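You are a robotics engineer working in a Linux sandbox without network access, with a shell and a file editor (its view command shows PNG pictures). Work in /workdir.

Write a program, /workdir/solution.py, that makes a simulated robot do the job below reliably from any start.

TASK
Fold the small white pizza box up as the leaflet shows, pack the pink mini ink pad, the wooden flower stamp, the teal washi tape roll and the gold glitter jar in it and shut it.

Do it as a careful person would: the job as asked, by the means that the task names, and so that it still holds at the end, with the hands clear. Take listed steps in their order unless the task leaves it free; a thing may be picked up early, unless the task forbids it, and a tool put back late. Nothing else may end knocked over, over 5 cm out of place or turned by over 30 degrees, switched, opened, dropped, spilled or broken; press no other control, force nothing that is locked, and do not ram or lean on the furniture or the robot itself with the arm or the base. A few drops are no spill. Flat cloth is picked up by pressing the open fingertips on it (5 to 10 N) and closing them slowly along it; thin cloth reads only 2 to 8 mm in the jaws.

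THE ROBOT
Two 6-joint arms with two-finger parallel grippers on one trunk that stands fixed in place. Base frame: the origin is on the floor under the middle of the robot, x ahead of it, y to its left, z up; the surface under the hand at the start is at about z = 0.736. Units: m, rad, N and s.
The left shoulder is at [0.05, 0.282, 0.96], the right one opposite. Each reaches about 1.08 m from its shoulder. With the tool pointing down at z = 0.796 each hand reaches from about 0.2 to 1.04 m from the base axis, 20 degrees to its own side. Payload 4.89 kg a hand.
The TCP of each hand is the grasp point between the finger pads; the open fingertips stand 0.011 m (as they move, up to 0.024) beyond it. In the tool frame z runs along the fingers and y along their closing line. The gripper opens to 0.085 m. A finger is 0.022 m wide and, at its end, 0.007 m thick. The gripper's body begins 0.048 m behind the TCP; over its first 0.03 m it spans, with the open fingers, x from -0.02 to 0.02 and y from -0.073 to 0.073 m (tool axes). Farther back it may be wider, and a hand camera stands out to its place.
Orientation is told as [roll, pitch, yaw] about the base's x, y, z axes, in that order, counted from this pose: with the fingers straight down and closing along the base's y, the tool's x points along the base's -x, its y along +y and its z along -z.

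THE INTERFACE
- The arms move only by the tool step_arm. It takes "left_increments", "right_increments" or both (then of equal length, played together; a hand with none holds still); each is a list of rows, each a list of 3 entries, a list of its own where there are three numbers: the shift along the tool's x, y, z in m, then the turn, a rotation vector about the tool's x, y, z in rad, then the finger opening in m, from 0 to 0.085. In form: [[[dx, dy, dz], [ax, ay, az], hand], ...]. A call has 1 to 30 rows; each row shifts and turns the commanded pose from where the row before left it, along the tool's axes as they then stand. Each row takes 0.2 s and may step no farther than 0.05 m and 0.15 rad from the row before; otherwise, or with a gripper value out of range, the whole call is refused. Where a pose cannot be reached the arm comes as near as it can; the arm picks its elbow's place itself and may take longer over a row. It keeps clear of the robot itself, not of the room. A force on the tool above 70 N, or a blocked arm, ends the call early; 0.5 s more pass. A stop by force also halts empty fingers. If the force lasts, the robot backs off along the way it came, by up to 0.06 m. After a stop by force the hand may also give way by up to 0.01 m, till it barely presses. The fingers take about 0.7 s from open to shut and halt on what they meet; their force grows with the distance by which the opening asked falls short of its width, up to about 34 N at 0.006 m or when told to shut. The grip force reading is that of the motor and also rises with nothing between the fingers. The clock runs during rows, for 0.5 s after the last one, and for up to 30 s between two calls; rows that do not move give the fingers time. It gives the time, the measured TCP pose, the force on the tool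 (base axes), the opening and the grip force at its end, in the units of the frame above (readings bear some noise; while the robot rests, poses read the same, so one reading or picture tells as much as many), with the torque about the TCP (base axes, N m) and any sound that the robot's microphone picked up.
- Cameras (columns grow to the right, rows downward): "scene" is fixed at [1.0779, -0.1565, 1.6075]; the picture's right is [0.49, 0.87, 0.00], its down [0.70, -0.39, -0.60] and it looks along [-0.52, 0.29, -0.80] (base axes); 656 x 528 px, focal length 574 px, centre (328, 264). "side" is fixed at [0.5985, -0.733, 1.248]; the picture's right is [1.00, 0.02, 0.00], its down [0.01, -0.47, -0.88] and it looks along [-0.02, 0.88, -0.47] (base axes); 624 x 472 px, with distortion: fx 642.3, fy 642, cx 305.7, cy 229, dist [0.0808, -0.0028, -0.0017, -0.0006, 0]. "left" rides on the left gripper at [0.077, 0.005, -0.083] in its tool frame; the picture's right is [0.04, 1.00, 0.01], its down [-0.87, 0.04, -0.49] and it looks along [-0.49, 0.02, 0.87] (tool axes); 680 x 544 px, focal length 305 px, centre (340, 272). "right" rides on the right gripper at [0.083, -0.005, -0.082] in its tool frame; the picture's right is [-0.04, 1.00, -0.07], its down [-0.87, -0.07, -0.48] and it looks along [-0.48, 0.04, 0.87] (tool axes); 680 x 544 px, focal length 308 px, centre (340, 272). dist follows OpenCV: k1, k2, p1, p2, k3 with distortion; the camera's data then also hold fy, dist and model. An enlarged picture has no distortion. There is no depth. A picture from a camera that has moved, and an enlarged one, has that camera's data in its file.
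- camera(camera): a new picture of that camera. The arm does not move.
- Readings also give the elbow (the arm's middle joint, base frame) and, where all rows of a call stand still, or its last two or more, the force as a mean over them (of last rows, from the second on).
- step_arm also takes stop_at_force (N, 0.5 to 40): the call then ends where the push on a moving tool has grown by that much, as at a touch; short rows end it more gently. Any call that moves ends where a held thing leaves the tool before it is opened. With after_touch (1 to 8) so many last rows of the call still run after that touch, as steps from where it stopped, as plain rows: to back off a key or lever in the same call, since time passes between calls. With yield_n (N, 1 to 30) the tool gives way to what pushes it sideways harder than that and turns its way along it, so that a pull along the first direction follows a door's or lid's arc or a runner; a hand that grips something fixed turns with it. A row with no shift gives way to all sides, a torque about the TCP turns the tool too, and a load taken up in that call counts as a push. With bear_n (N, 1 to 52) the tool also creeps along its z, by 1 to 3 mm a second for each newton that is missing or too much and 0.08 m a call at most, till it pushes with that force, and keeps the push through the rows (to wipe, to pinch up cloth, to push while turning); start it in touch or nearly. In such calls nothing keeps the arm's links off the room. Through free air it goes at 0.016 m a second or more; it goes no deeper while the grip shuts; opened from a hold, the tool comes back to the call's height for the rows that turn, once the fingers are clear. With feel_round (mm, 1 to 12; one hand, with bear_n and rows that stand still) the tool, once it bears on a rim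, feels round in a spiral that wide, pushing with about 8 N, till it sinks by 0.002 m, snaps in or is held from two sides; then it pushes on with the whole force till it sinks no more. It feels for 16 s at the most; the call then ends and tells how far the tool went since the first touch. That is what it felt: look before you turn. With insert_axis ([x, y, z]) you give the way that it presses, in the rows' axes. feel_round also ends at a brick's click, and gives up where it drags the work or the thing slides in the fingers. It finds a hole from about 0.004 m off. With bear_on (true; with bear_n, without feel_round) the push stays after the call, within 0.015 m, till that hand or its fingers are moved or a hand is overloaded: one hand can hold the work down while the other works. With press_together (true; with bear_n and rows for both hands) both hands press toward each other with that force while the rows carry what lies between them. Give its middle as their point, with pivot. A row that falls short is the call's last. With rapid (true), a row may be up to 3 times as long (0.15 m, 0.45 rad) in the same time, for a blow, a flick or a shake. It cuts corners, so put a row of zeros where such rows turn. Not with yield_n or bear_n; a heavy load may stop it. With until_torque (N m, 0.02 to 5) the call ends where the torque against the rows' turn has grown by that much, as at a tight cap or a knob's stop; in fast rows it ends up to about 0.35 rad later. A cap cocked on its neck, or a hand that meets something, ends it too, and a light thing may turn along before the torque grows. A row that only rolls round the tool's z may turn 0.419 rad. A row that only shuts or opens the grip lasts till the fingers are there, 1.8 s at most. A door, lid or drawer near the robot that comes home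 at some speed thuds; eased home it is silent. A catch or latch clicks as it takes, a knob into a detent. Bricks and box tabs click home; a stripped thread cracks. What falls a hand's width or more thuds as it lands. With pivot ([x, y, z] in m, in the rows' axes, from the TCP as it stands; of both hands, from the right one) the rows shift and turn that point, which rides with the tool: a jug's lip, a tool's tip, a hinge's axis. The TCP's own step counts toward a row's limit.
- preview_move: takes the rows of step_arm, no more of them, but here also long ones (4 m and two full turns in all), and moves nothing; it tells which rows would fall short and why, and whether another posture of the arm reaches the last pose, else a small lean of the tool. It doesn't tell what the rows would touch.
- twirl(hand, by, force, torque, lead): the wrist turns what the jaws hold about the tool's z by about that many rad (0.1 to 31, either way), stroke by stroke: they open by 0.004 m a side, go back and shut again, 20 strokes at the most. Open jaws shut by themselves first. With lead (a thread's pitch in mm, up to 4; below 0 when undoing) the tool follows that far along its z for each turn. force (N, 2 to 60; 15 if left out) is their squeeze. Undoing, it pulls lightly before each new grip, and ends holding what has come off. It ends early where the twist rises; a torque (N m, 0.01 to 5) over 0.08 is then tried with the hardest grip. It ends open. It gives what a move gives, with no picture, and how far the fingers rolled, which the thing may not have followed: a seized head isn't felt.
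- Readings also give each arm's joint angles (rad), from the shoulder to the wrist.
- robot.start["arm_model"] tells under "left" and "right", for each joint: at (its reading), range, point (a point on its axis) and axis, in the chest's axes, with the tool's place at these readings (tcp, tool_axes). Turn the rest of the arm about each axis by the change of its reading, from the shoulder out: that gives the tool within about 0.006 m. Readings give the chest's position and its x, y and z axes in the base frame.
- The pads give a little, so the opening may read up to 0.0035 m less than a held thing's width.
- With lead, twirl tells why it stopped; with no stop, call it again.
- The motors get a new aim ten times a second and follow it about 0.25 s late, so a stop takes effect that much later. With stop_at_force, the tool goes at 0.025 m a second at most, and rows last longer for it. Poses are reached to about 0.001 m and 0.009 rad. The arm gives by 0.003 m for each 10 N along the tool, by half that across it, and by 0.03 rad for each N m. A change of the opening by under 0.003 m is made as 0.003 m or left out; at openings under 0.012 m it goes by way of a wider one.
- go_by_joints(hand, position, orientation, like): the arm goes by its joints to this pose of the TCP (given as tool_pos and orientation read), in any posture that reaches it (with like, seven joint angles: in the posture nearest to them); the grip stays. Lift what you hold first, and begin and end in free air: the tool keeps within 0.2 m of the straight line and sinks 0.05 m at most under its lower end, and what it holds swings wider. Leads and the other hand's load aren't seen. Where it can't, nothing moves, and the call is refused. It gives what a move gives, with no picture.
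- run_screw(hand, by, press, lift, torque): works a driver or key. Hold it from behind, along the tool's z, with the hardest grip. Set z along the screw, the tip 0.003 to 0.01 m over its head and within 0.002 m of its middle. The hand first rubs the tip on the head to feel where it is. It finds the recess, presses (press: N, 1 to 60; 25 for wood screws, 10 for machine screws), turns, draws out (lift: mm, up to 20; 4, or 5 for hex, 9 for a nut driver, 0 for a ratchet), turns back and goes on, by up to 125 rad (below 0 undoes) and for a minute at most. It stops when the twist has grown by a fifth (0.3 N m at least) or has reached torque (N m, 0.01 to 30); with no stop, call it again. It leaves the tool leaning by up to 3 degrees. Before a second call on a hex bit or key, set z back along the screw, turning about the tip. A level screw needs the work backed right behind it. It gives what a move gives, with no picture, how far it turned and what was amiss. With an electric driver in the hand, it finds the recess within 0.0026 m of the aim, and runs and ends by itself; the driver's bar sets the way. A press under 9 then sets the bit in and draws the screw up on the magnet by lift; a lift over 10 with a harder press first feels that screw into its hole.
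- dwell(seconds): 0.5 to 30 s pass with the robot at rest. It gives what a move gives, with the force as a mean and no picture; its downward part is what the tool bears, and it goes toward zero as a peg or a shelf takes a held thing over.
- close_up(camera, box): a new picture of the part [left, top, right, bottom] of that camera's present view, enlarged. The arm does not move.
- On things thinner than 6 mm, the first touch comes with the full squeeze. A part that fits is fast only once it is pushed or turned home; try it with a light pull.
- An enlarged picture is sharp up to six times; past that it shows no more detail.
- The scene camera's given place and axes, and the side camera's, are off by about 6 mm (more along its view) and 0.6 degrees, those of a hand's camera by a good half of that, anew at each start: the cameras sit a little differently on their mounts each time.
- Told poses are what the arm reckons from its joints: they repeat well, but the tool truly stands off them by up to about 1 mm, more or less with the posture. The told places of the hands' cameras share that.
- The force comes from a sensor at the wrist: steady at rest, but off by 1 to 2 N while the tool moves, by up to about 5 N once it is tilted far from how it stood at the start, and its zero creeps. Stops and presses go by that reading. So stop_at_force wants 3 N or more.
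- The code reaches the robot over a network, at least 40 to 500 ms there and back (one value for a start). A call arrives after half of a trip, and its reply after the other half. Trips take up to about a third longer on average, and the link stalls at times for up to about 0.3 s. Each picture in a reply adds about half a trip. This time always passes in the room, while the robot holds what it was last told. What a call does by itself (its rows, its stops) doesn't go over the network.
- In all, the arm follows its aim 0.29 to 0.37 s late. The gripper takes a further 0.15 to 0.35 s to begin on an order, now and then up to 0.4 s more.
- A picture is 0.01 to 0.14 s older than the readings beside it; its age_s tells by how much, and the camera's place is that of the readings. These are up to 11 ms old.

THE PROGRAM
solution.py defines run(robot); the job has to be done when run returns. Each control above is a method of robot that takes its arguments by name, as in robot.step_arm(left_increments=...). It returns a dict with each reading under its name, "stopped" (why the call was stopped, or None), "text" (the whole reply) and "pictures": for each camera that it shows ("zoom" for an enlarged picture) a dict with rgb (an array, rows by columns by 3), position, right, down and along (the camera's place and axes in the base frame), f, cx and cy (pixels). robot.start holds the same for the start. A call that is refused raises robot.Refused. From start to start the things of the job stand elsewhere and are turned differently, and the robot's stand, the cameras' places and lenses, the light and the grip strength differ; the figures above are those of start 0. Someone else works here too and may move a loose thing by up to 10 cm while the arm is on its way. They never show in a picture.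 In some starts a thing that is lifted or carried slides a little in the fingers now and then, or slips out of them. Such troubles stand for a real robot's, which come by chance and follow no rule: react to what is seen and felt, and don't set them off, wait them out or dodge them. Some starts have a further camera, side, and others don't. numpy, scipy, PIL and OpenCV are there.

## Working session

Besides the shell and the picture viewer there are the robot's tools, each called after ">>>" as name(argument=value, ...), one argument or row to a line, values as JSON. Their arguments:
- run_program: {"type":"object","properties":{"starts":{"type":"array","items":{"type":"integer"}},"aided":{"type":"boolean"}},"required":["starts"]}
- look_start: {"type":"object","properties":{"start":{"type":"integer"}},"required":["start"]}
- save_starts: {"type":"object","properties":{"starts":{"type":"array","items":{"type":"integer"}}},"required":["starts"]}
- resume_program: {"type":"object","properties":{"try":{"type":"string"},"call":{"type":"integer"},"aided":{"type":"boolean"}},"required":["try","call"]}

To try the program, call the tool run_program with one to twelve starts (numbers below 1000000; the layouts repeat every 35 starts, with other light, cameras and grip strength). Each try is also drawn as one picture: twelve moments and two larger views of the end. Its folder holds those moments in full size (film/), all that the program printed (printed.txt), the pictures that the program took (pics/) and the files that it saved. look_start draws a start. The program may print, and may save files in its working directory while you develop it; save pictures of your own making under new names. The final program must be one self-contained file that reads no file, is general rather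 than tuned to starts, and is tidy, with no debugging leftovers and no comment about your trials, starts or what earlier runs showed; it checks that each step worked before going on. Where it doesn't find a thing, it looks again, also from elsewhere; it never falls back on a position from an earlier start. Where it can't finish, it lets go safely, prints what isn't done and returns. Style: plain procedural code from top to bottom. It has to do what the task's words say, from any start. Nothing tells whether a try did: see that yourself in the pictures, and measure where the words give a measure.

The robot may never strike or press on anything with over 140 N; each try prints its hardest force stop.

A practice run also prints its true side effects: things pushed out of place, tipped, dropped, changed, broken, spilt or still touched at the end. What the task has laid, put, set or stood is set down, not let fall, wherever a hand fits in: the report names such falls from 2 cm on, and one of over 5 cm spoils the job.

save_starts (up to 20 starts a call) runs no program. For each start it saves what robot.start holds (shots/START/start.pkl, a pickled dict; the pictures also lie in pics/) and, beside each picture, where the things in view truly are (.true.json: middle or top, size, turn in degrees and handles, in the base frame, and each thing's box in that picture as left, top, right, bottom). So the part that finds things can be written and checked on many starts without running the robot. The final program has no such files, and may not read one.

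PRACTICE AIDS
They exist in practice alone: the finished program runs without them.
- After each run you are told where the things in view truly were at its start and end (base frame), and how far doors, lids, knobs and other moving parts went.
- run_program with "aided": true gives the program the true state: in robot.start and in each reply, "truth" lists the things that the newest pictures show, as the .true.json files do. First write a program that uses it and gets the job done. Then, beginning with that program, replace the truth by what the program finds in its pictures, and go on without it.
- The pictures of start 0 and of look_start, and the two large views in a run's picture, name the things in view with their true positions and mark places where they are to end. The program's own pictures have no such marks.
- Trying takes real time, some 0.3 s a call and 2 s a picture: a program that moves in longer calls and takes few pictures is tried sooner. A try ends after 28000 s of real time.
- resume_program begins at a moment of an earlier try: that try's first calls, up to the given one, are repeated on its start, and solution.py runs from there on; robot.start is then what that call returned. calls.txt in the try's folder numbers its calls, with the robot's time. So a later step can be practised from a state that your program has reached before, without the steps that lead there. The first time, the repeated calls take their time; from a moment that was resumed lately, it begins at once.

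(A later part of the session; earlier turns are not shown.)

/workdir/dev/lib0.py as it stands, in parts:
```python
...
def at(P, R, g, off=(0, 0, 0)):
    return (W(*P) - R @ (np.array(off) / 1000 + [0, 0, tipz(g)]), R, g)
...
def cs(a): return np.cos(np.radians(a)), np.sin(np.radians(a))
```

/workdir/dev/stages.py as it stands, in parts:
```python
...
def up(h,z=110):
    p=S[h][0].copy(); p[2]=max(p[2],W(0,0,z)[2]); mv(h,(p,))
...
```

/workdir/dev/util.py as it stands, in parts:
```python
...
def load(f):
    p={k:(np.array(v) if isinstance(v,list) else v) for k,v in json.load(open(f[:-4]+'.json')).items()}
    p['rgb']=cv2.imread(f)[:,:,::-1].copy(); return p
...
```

View /workdir/tmp/a.png

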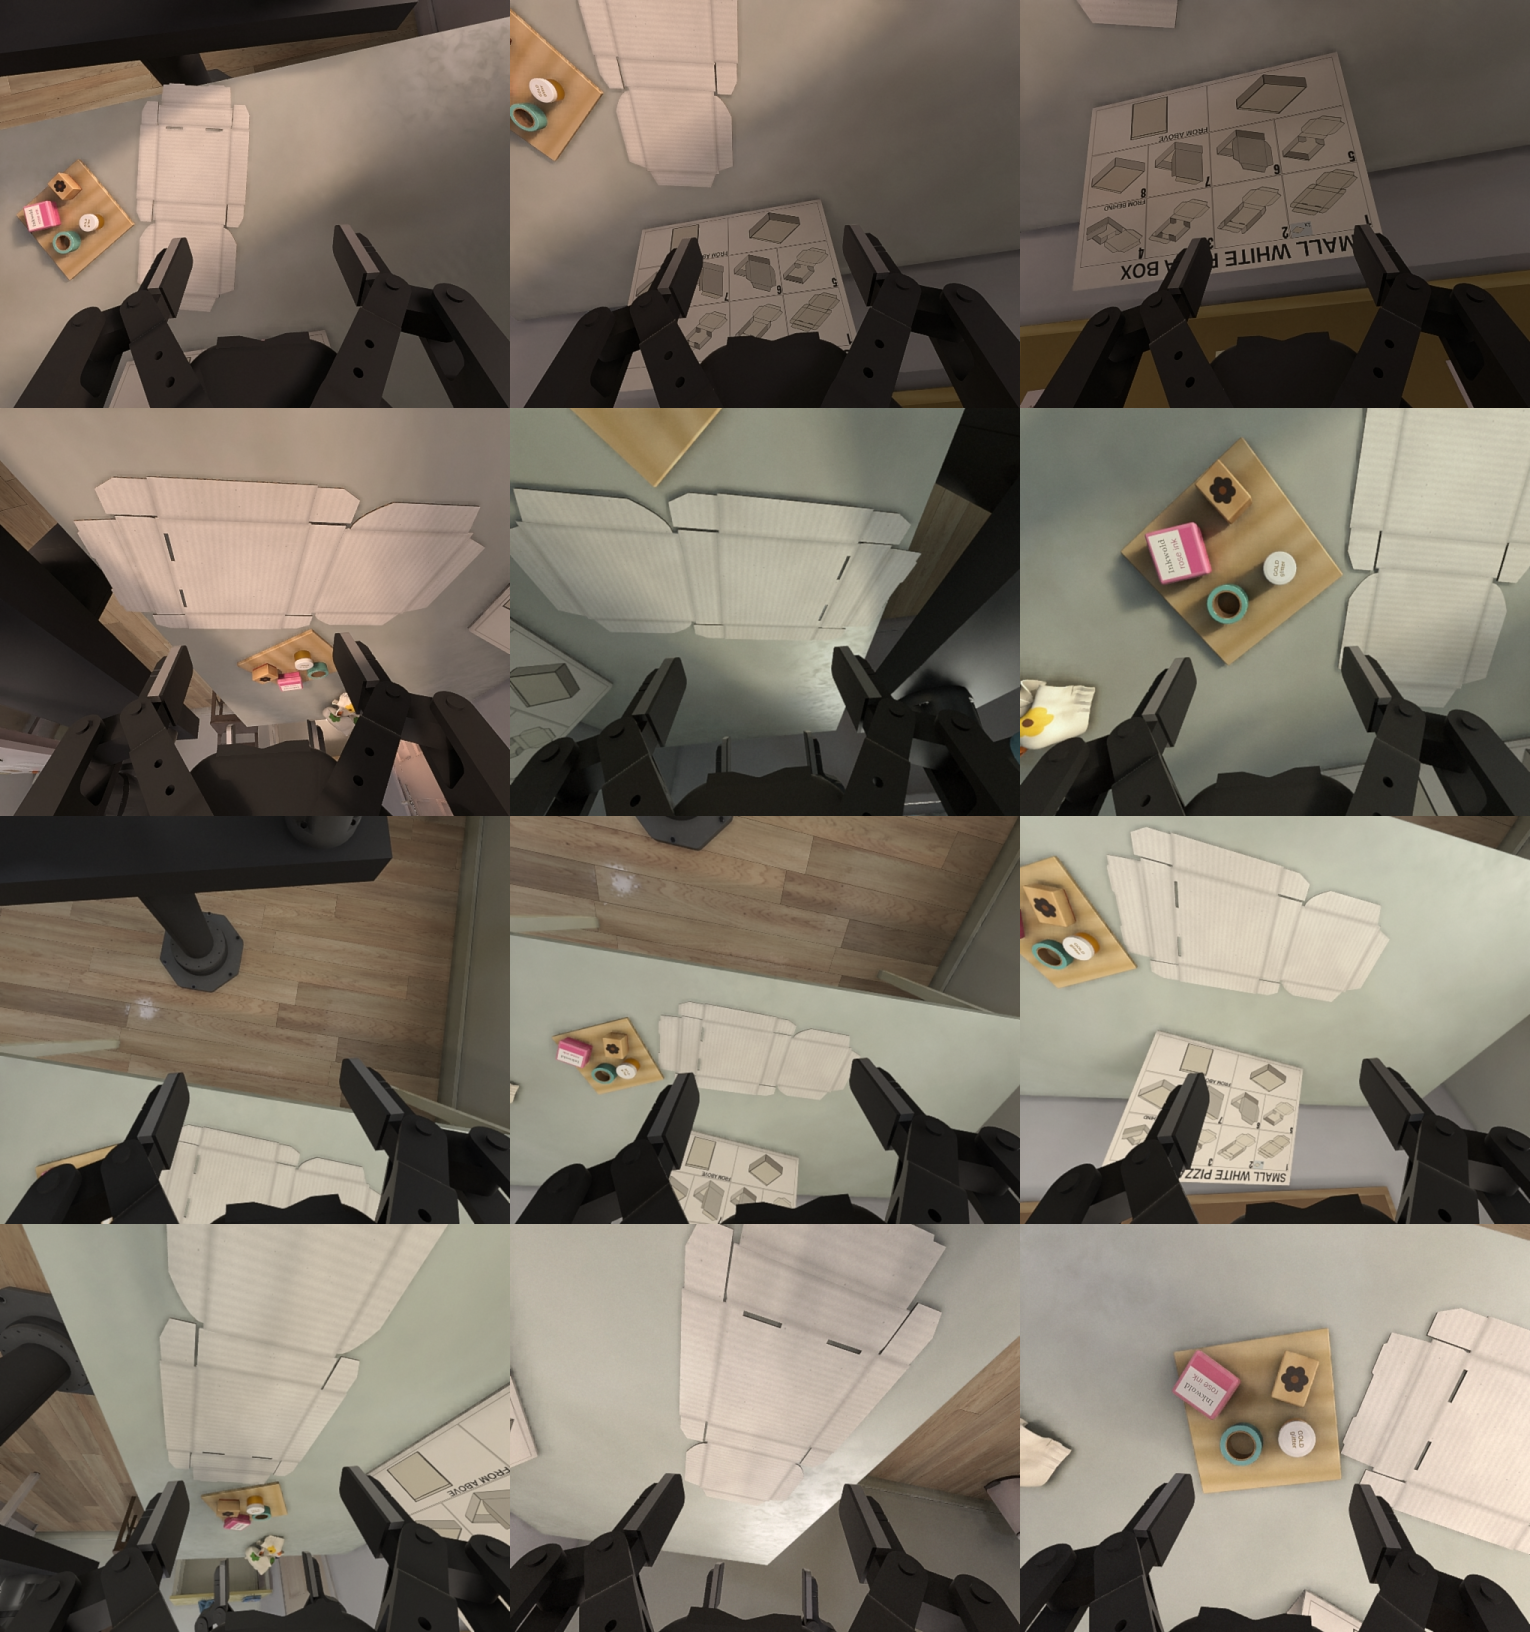

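```bash
mkdir -p /workdir/src && cd /workdir && cat > src/a_base.py <<'E'
"""Fold the pizza box, pack the four craft things into it and shut it.

Lengths are in mm and angles in degrees. Box coordinates have their origin on the table under the
middle of the box floor, with x to the right, y toward the lid and z up.
A hand is named by its side of the box: -1 is left and +1 is right.
"""
import re

import cv2
import numpy as np
from scipy import ndimage
from scipy.optimize import least_squares
from scipy.spatial.transform import Rotation

LEFT, RIGHT = -1, 1
HANDS = {LEFT: 'left', RIGHT: 'right'}
OPEN = 85.0
WRIST_LENGTH = 242.0
WRIST_NEAREST, WRIST_FARTHEST = 300.0, 895.0
UP = np.array([0.0, 0.0, 1.0])

state = {}


class Unfinished(Exception):
    """A step cannot be completed."""


class Blocked(Exception):
    """An arm was stopped or fell short of its aim."""


# ---------------------------------------------------------------- geometry

def cos(angle):
    return np.cos(np.radians(angle))


def sin(angle):
    return np.sin(np.radians(angle))


def turn(axis, angle):
    return Rotation.from_rotvec(np.radians(angle) * np.asarray(axis, float)).as_matrix()


def heading(angle):
    return np.array([cos(angle), sin(angle), 0.0])


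def bearing(vector):
    return np.degrees(np.arctan2(vector[..., 1], vector[..., 0]))


def wrap(angle, period=360):
    return (angle + period / 2) % period - period / 2


def length(vector):
    return np.linalg.norm(vector, axis=-1)


def to_world(points, pose=None):
    """Box coordinates to the base frame; a pose is (x, y, table height, yaw)."""
    pose = state['box'] if pose is None else pose
    return np.asarray(points, float) @ turn(UP, pose[3]).T + pose[:3]


def to_box(points):
    return (np.asarray(points, float) - state['box'][:3]) @ turn(UP, state['box'][3])


def tool_axes(azimuth, lean=0.0, roll=0.0):
    """Tool orientation: the side without the camera faces the azimuth, and the tip leans that way."""
    return turn(UP, azimuth) @ turn((0, 1, 0), -lean) @ turn((1, 0, 0), roll) @ np.diag([-1.0, 1.0, -1.0])


def tip_offset(gap, spot=(0, 0)):
    """From the TCP to a spot at the level of the fingertips, in tool axes."""
    return np.array([*spot, np.interp(gap, [20, 35, 50, 70, 85], [24, 23, 21, 16.3, 11])])


def world_pose(point, gap, azimuth, lean=0.0, roll=0.0, spot=(0, 0)):
    """The pose (TCP, axes, opening) that puts a spot of the fingertips on a point."""
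    axes = tool_axes(azimuth, lean, roll)
    return np.asarray(point, float) - axes @ tip_offset(gap, spot), axes, gap


def box_pose(point, gap, azimuth, lean=0.0, roll=0.0, spot=(0, 0)):
    return world_pose(to_world(point), gap, azimuth + state['box'][3], lean, roll, spot)


def inward(hand):
    """The box azimuth at which a hand faces the box from its own side."""
    return 90 + 90 * hand


E
cat > src/c_see.py <<'E'
# ---------------------------------------------------------------- model of the card

# Panel: parent, a point of its crease, the way it points when flat, and the cut edges of its right
# half, with the card to their left. Panels beside the middle line have a mirrored twin.
MIDDLE_PANELS = {
    'floor': (None, (0, 0), 0, [[(23.5, -77.3), (23.5, -72.7), (60, -72.7), (60, -77.3), (23.5, -77.3)]]),
    'front': ('floor', (0, -81.6), -90, [[(78, -120.7), (78, -81.6)]]),
    'top': ('front', (0, -120.7), -90, [[(76, -127.3), (76, -120.7)]]),
    'inner': ('top', (0, -127.3), -90, [[(0, -164), (23, -164)], [(25, -166.8), (58, -166.8)],
                                        [(60, -164), (71.5, -164), (74, -127.3)]]),
    'back': ('floor', (0, 81.6), 90, [[(76.3, 81.6), (76.3, 120.7)]]),
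    'lid': ('back', (0, 120.7), 90, [[(72.3, 120.7), (72.3, 126.5)], [(72.3, 267), (72.3, 273.7)]]),
    'flap': ('lid', (0, 273.7), 90, [[(66.5, 273.7), (55, 304.5), (0, 304.5)]]),
}
TWIN_PANELS = {
    'side': ('floor', (76.5, 0), 0, [[(116, -78.2), (116, 78.2)]]),
    'front ear': ('side', (79.3, -78.2), -90,
                  [[(79.3, -80), (79.3, -128), (105, -128), (114.2, -107), (114.2, -80)]]),
    'back ear': ('side', (79.3, 78.2), 90,
                 [[(114.2, 80), (114.2, 105), (104.5, 124.3), (79.3, 124.3), (79.3, 80)]]),
    'wing': ('lid', (72.35, 200), 0,
             [[(72.3, 126.5), (80, 129), (88, 136), (95, 146), (103.5, 163), (103.5, 254.5), (72.3, 267)]]),
}
UNCUT_CORNERS = {'floor': [(76.5, -81.6), (76.5, 81.6)], 'side': [(76.5, -78.2), (76.5, 78.2)]}


def make_panel(name, parent, crease, way, cuts, mirrors):
    points, normals = [], []
    for line in cuts:
        for a, b in zip(np.array(line[:-1], float), np.array(line[1:], float)):
            count = max(1, round(length(b - a) / 4))
            points += [[*(a + (b - a) * (k + 0.5) / count), 1.5] for k in range(count)]
            normals += [heading(bearing(b - a) - 90)] * count
    corners = [corner for line in cuts for corner in line] + UNCUT_CORNERS.get(name, [])
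    flips = [np.array([m, 1.0, 1.0]) for m in mirrors]
    hull = cv2.convexHull(np.vstack([corners * f[:2] for f in flips]).astype(np.float32))[:, 0]
    return {'parent': parent, 'crease': (*crease, 1.5) * flips[0], 'axis': np.cross(heading(way) * flips[0], UP),
            'points': np.vstack([points * f for f in flips]), 'normals': np.vstack([normals * f for f in flips]),
            'hull': hull}


def make_panels():
    panels = {name: make_panel(name, *data, HANDS) for name, data in MIDDLE_PANELS.items()}
    for name, (parent, *data) in TWIN_PANELS.items():
        for side in HANDS:
            panels[name, side] = make_panel(name, (parent, side) if parent in TWIN_PANELS else parent, *data, [side])
    return panels


PANELS = make_panels()


def both(*names):
    return [(name, side) for name in names for side in HANDS]


def panel_frames(pose, folds):
    """For each panel, the rotation and shift that take it from the flat blank to the base frame."""
    frames = {None: (turn(UP, pose[3]), pose[:3])}
    for name, panel in PANELS.items():
        rotation, shift = frames[name] = frames[panel['parent']]
        if folds.get(name):
            folded = rotation @ turn(panel['axis'], folds[name])
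            frames[name] = folded, shift + (rotation - folded) @ panel['crease']
    return frames


# ---------------------------------------------------------------- seeing the box

MAP_CELL = 4.0
MAP_CORNER = np.array([0.0, -700.0])
MAP_SHAPE = (340, 400)


def project(view, points, mount=None):
    """Pixels of points; the mount is the small shift and turn by which the camera's data are off."""
    mount = state['mounts'][view['hand']] if mount is None else mount
    local = (points - view['eye']) @ (view['axes'].T @ turn(mount[3:], 1)) + mount[:3]
    return view['centre'] + view['focal'] * local[..., :2] / np.maximum(local[..., 2:], 1)


def make_view(hand, picture, tcp, axes, gap):
    """A hand camera's picture, cut off above the fingers."""
    view = {'hand': hand, 'eye': 1000 * np.array(picture['position']),
            'axes': np.array([picture['right'], picture['down'], picture['along']]),
            'focal': np.array([picture['f'], picture.get('fy', picture['f'])]),
            'centre': np.array([picture['cx'], picture['cy']]) - 0.5}
    rgb = np.ascontiguousarray(picture['rgb'], np.float32)
    if picture.get('dist') is not None:
        matrix = np.vstack([np.column_stack([np.diag(view['focal']), view['centre']]), UP])
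        rgb = cv2.undistort(rgb, matrix, np.array(picture['dist'], float))
    tips = np.array([tcp + axes @ tip_offset(gap, (11, side * (gap / 2 + 7))) for side in HANDS])
    view['rgb'] = rgb[:int(project(view, tips)[:, 1].min()) - 14]
    view['grey'] = cv2.GaussianBlur(view['rgb'].mean(2), (0, 0), 0.6)
    return view


def in_picture(view, pixels, margin=4):
    return ((pixels > margin) & (pixels < np.array(view['grey'].shape[::-1]) - 1 - margin)).all(-1)


def sample(image, pixels):
    flat = pixels.reshape(-1, pixels.shape[-2], 2).astype(np.float32)
    found = cv2.remap(image, flat, None, cv2.INTER_LINEAR, borderMode=cv2.BORDER_REPLICATE)
    return found.reshape(pixels.shape[:-1] + image.shape[2:])


def hidden(points, eye, frames, own):
    """Which points lie behind another panel."""
    covered = np.zeros(len(points), bool)
    for name, panel in PANELS.items():
        rotation, shift = frames[name]
        local, source = (points - shift) @ rotation - 1.5 * UP, (eye - shift) @ rotation - 1.5 * UP
        crossing = local[:, 2] * source[2] < 0
        if name != own and crossing.any():
            local = local[crossing]
            hits = (local + (source - local) * local[:, 2:] / (local[:, 2:] - source[2]))[:, None, :2] - panel['hull']
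            sides = np.roll(panel['hull'], -1, 0) - panel['hull']
            covered[crossing] |= (sides[:, 0] * hits[..., 1] - sides[:, 1] * hits[..., 0] > 0).all(1)
    return covered


def rim_in_view(view, frames, name):
    """The visible rim of a panel's white face: its flat points, their pixels and the outward directions."""
    panel, (rotation, shift) = PANELS[name], frames[name]
    source = (view['eye'] - shift) @ rotation
    points = panel['points'] + 1.5 * UP * np.sign(source[2] - 1.5)
    world = points @ rotation.T + shift
    pixels = project(view, world)
    along = project(view, world + np.cross(UP, panel['normals']) @ rotation.T) - pixels
    outward = np.sign(source[2] - 1.5) * along[:, ::-1] * (-1, 1) / (length(along)[:, None] + 1e-9)
    rays = (source - points) / length(source - points)[:, None]
    contrast = ((rays * panel['normals']).sum(1) > 0.2) | (rotation[2, 2] > 0.97)
    keep = contrast & in_picture(view, pixels) & (length(along) > 0.3) & ~hidden(world, view['eye'], frames, name)
    return points[keep], pixels[keep], outward[keep]


def darkening(view, pixels, outward, offsets):
    """How much darker the picture gets outward, at offsets from the given pixels."""
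    line = pixels[:, None] + offsets[:, None] * outward[:, None]
    aside = (outward[:, ::-1] * (-1, 1))[:, None]
    inner, outer = (sum(sample(view['grey'], line + step * outward[:, None] + k * aside) for k in (-2, -1, 0, 1, 2))
                    for step in (-1, 1))
    return (inner - outer) / (inner.max(1, keepdims=True) + 100)


def rim_match(views, pose, folds, names):
    """For each visible rim point of the named panels, from 0 to 1, how well a picture shows an edge there."""
    frames, found = panel_frames(pose, folds), [np.zeros(1)]
    for view in views:
        for name in names:
            _, pixels, outward = rim_in_view(view, frames, name)
            if len(pixels):
                drop = darkening(view, pixels, outward, np.array([-0.8, 0, 0.8])).max(1).clip(0)
                found.append(drop ** 2 / (drop ** 2 + (0.03 if frames[name][0][2, 2] > 0.97 else 0.12) ** 2))
    return np.concatenate(found)


def rim_edges(views, pose, folds, names, reach):
    """Pairs the rim points with the nearest clear edges in the pictures."""
    frames, pairs = panel_frames(pose, folds), []
    offsets = np.arange(-reach, reach + 0.1, 0.25)
    for view in views:
        for name in names:
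            points, pixels, outward = rim_in_view(view, frames, name)
            if len(pixels):
                drop = darkening(view, pixels, outward, offsets)
                peaks = (drop == ndimage.maximum_filter1d(drop, 7, 1)) & (abs(offsets) < reach)
                best = (peaks * np.tanh(drop / 0.15) * np.exp(-(offsets / reach) ** 2)).argmax(1)
                weight = ((peaks * drop)[np.arange(len(best)), best] / 0.06 - 0.3).clip(0, 1)
                pairs.append((view, name, points, pixels + offsets[best, None] * outward, outward * weight[:, None]))
    return pairs


def fit_box(views, pose, names, loose=(), height=False, mounts=False, reaches=(14, 8, 4, 2.5)):
    """Fits the box's pose to the named panels' rims; loose folds, the height and the camera mounts may go along."""
    folds = dict(state['folds'])
    spread = [30, 30, 10 * height, 10] + [10] * len(loose) + [3 * mounts, 3 * mounts, 3 * mounts,
                                                               0.3 * mounts, 0.3 * mounts, 0.3 * mounts] * 2
    spread = np.array(spread, float)
    first = np.r_[pose, [folds[name] for name in loose], state['mounts'][LEFT], state['mounts'][RIGHT]]
    change = np.zeros(np.count_nonzero(spread))

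    def unpack(change):
        values = first.copy()
        values[spread > 0] += change * spread[spread > 0]
        return values[:4], {**folds, **dict(zip(loose, values[4:]))}, {LEFT: values[-12:-6], RIGHT: values[-6:]}

    def errors(change, pairs, scale):
        pose, folds, cameras = unpack(change)
        frames, off = panel_frames(pose, folds), [np.zeros(1)]
        for view, name, points, found, outward in pairs:
            pixels = project(view, points @ frames[name][0].T + frames[name][1], cameras[view['hand']])
            off.append(((pixels - found) * outward).sum(1))
        off = np.concatenate(off)
        return np.r_[np.sign(off) * scale * np.sqrt(np.log1p((off / scale) ** 2)), change]

    for reach in reaches:
        pairs = rim_edges(views, pose, folds, names, reach)
        change = least_squares(errors, change, args=(pairs, reach / 4), max_nfev=12).x
        pose, folds, state['mounts'] = unpack(change)
    return pose, folds, rim_match(views, pose, folds, names).mean()


def map_points(height, fine=1):
    cells = (np.indices((MAP_SHAPE[0] * fine, MAP_SHAPE[1] * fine)).transpose(1, 2, 0) + 0.5) / fine - 0.5
    return np.dstack([MAP_CORNER + cells * MAP_CELL, np.full(cells.shape[:2], height)])


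def line_map(views, height):
    """Edges seen from above at a height: for each view and cell a complex number with twice their angle."""
    points, maps, weights = map_points(height, 2), [], []
    for view in views:
        pixels = project(view, points)
        grey = np.log(cv2.GaussianBlur(sample(view['grey'], pixels), (0, 0), 0.7) + 20)
        slope = np.gradient(grey, axis=0) + 1j * np.gradient(grey, axis=1)
        lines = ndimage.gaussian_filter(slope ** 2, 1) / (ndimage.gaussian_filter(abs(slope) ** 2, 1) + 0.015 ** 2)
        weight = in_picture(view, pixels) / length(points - view['eye']) ** 3
        maps.append(ndimage.uniform_filter(lines, 4)[1::2, 1::2])
        weights.append(weight[::2, ::2])
    return (np.array(maps) * weights).sum(0) / (np.sum(weights, 0) + 1e-15), np.sum(weights, 0) > 0


def box_candidates(views, names, yaws):
    """The poses anywhere on the table at which the level rims of the named panels match best."""
    table = state['box'][2]
    frames = panel_frames(np.zeros(4), state['folds'])
    points = np.vstack([PANELS[name]['points'] @ frames[name][0].T + frames[name][1] for name in names])
    along = np.vstack([np.cross(UP, PANELS[name]['normals']) @ frames[name][0].T for name in names])
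    scores, half = np.zeros((len(yaws), *MAP_SHAPE), np.float32), 80
    for level in (3, 41):
        on_level = (abs(points[:, 2] - level) < 5) & (abs(along[:, 2]) < 0.3)
        if on_level.sum() > 20:
            lines = np.pad(line_map(views, table + level)[0], half)
            lines = np.dstack([lines.real, lines.imag]).astype(np.float32)
            for score, yaw in zip(scores, yaws):
                cells = np.round(points[on_level] @ turn(UP, yaw).T / MAP_CELL).astype(int) + half
                twice = 2 * (bearing(along[on_level]) + yaw + 90)
                stencil = np.zeros((2 * half + 1, 2 * half + 1, 2), np.float32)
                np.add.at(stencil, (cells[:, 0], cells[:, 1]), np.column_stack([cos(twice), sin(twice)]))
                score += cv2.matchTemplate(lines, stencil, cv2.TM_CCORR)
    for _ in range(6):
        k, i, j = np.unravel_index(scores.argmax(), scores.shape)
        scores[max(k - 3, 0):k + 4, max(i - 3, 0):i + 4, max(j - 3, 0):j + 4] = 0
        yield np.r_[MAP_CORNER + MAP_CELL * np.array([i, j]), table, yaws[k]]


E
cat > dev/off.py <<'E'
import pickle,glob,time,sys
for f in sorted(glob.glob('/workdir/src/*.py')): exec(compile(open(f).read(),f,'exec'))
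np.set_printoptions(precision=2,suppress=True,linewidth=200)
def reset():
    state.update(mounts={LEFT:np.zeros(6),RIGHT:np.zeros(6)},folds={n:0.0 for n in PANELS},box=np.array([0,0,740.,0]))
def survey_data(s):
    reset(); d=pickle.load(open(f'/workdir/runs/042_start{s}/survey.pkl','rb'))
    V=[make_view(LEFT if p['hand']=='left' else RIGHT,p,p['tool'][0]*1000,p['tool'][1],85) for p in d['pics']]
    return V,np.r_[d['o']*1000,d['yaw']],d['T']
def draw(view,pose,folds,names,k=2):
    im=cv2.resize(view['rgb'][:,:,::-1].astype(np.uint8),None,fx=k,fy=k); fr=panel_frames(pose,folds)
    for n in names:
        _,px,o=rim_in_view(view,fr,n)
        for p,q in zip(px,o): cv2.line(im,tuple(np.round((p+.5)*k-.5).astype(int)),tuple(np.round((p+.5+2*q)*k-.5).astype(int)),(0,0,255),1)
    return im
def montage(ims,cols,f='/workdir/tmp/a.png'):
    h=max(i.shape[0] for i in ims); w=max(i.shape[1] for i in ims)
    ims=[np.pad(i,((0,h-i.shape[0]),(0,w-i.shape[1]),(0,0))) for i in ims]
    while len(ims)%cols: ims.append(ims[0]*0)
    cv2.imwrite(f,np.vstack([np.hstack(ims[i:i+cols]) for i in range(0,len(ims),cols)]))
E
cat > tmp/t1.py <<'E'
exec(open('/workdir/dev/off.py').read())
for s in (3,8,13,22,27,31):
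    V,tr,T=survey_data(s); t=time.time()
    C=list(box_candidates(V[:6],PANELS,np.arange(-270,90,3.))); t1=time.time()-t
    R=[fit_box(V[:6],c,PANELS,height=True) for c in C[:3]]
    print(s,C[0]-tr,R[0][0]-tr,[round(r[2],2) for r in R],round(t1,1),round(time.time()-t-t1,1))
    p=R[0][0].copy(); p[2]=tr[2]
    print('  uncal',*[fit_box([v],p,PANELS)[0]-tr for v in V[6:8]])
    t=time.time(); p,_,q=fit_box(V[:9],p,PANELS,mounts=True,reaches=(14,8,4,2.5,2))
    print('  cal',p-tr,round(q,2),state['mounts'][-1],state['mounts'][1],round(time.time()-t,1))
    print('  single',*[(fit_box([v],p,PANELS)[0]-tr,rim_match([v],p,state['folds'],PANELS).mean().round(2)) for v in V[6:8]])
E
python3 tmp/t1.py
```

```text
3 [ 1.62  1.66 -0.25 -0.57] [-0.2   3.38 -2.21  0.05] [np.float64(0.91), np.float64(0.91), np.float64(0.54)] 1.8 1.3
  uncal [ 2.91 -1.91  0.   -0.23] [-2.27  1.4   0.    0.02]
  cal [-0.5   0.04  0.   -0.01] 0.95 [-1.1  -2.2   7.21 -0.08 -0.18 -0.36] [ 1.83  0.83  3.09 -0.21 -0.16 -0.01] 1.5
  single (array([-0.44,  0.02,  0.  ,  0.02]), np.float64(0.97)) (array([-0.45,  0.07,  0.  , -0.05]), np.float64(0.94))
8 [-0.79  0.38 -2.75  0.61] [ 0.42  2.39  2.92 -0.32] [np.float64(0.76), np.float64(0.43), np.float64(0.4)] 1.7 0.9
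  uncal [ 1.15  0.44  0.   -0.07] [-1.72 -5.95  0.    0.18]
  cal [ 0.4 -0.   0.   0. ] 0.87 [-1.4  -0.63 -0.44  0.09 -0.34 -0.23] [ 1.02 -1.48 -6.68 -0.29 -0.01  0.16] 1.3
  single (array([ 0.39, -0.01,  0.  ,  0.03]), np.float64(0.93)) (array([ 0.39, -0.02,  0.  , -0.01]), np.float64(0.94))
13 [-5.62 -1.02  8.75 -0.74] [ 0.29 -2.    3.36 -0.09] [np.float64(0.8), np.float64(0.53), np.float64(0.42)] 1.8 1.1
  uncal [-3.1   0.26  0.   -0.22] [-1.1   1.09  0.    0.15]
  cal [ 0.1   0.75  0.   -0.06] 0.88 [-2.12  0.01  0.36  0.04  0.19  0.09] [ 0.1   0.59  0.18 -0.02 -0.23  0.09] 1.5
  single (array([ 0.08,  0.72,  0.  , -0.18]), np.float64(0.89)) (array([ 0.3 ,  0.47,  0.  , -0.05]), np.float64(0.89))
22 [ 6.67  4.25 -7.25 -0.19] [ 8.12  1.95 -3.18  0.03] [np.float64(0.79), np.float64(0.48), np.float64(0.79)] 1.7 1.2
  uncal [ 2.22 -6.11  0.    0.08] [ 1.94 -0.23  0.    0.14]
  cal [0.61 0.15 0.   0.1 ] 0.97 [-1.18  3.44  3.47  0.21 -0.5  -0.15] [-2.26  0.3  -0.07 -0.15 -0.18 -0.05] 1.5
  single (array([ 0.51,  0.1 ,  0.  , -0.05]), np.float64(0.97)) (array([0.62, 0.07, 0.  , 0.09]), np.float64(0.98))
27 [-2.85  8.45 -6.75 -0.77] [-6.18  4.07  5.22  0.32] [np.float64(0.81), np.float64(0.81), np.float64(0.33)] 1.7 1.0
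  uncal [3.22 5.81 0.   0.33] [ 0.81 -3.9   0.    0.14]
  cal [ 0.64 -0.02  0.    0.07] 0.89 [ 3.54 -2.04 -8.82  0.02 -0.17  0.22] [-1.86 -2.17 -4.91  0.08 -0.44  0.11] 1.5
  single (array([ 0.74, -0.14,  0.  ,  0.18]), np.float64(0.89)) (array([ 0.67, -0.03,  0.  ,  0.01]), np.float64(0.92))
31 [ 4.4   2.94 -8.75 -1.35] [-1.21 -3.49  2.61  0.01] [np.float64(0.93), np.float64(0.93), np.float64(0.59)] 1.7 1.1
  uncal [-2.88  0.66  0.   -0.59] [0.7  0.35 0.   0.18]
  cal [ 0.13 -0.04  0.    0.16] 0.94 [-0.83  0.62 -3.68  0.14  0.22 -0.02] [-0.15 -1.38  2.02  0.17  0.01  0.09] 1.4
  single (array([0.26, 0.23, 0.  , 0.19]), np.float64(0.96)) (array([ 0.1 , -0.03,  0.  ,  0.15]), np.float64(0.91))
```

```bash
cd /workdir
sed -i 's/\[3 \* mounts, 3 \* mounts, 3 \* mounts,/[3 * mounts, 3 * mounts, 6 * mounts,/' src/c_see.py
cat > tmp/t2.py <<'E'
exec(open('/workdir/dev/off.py').read())
ims=[]
for s in (3,8,13,22,27,31):
    V,tr,T=survey_data(s); state['box']=tr
    P=map_points(tr[2],2); rs=[];ws=[];cs=[]
    for v in V[:6]:
        px=project(v,P); rgb=sample(v['rgb'],px); L=np.log(rgb+20)
        r=length(cv2.GaussianBlur(L,(0,0),.8)-cv2.GaussianBlur(L,(0,0),2.5))
        rs.append(ndimage.maximum_filter(r,3)[::2,::2]); ws.append((in_picture(v,px)/length(P-v['eye'])**3)[::2,::2]); cs.append(rgb[::2,::2])
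    ws=np.array(ws); ws/=ws.sum(0)+1e-15
    r=(np.array(rs)*ws).sum(0); c=(np.array(cs)*ws[...,None]).sum(0)
    ims+= [c[::-1,::-1,::-1].astype(np.uint8), np.dstack([(r>.025)*120,(r>.04)*255,(r>.08)*255])[::-1,::-1].astype(np.uint8)]
montage(ims,4)
E
python3 tmp/t2.py
```

```text
(no output)
```

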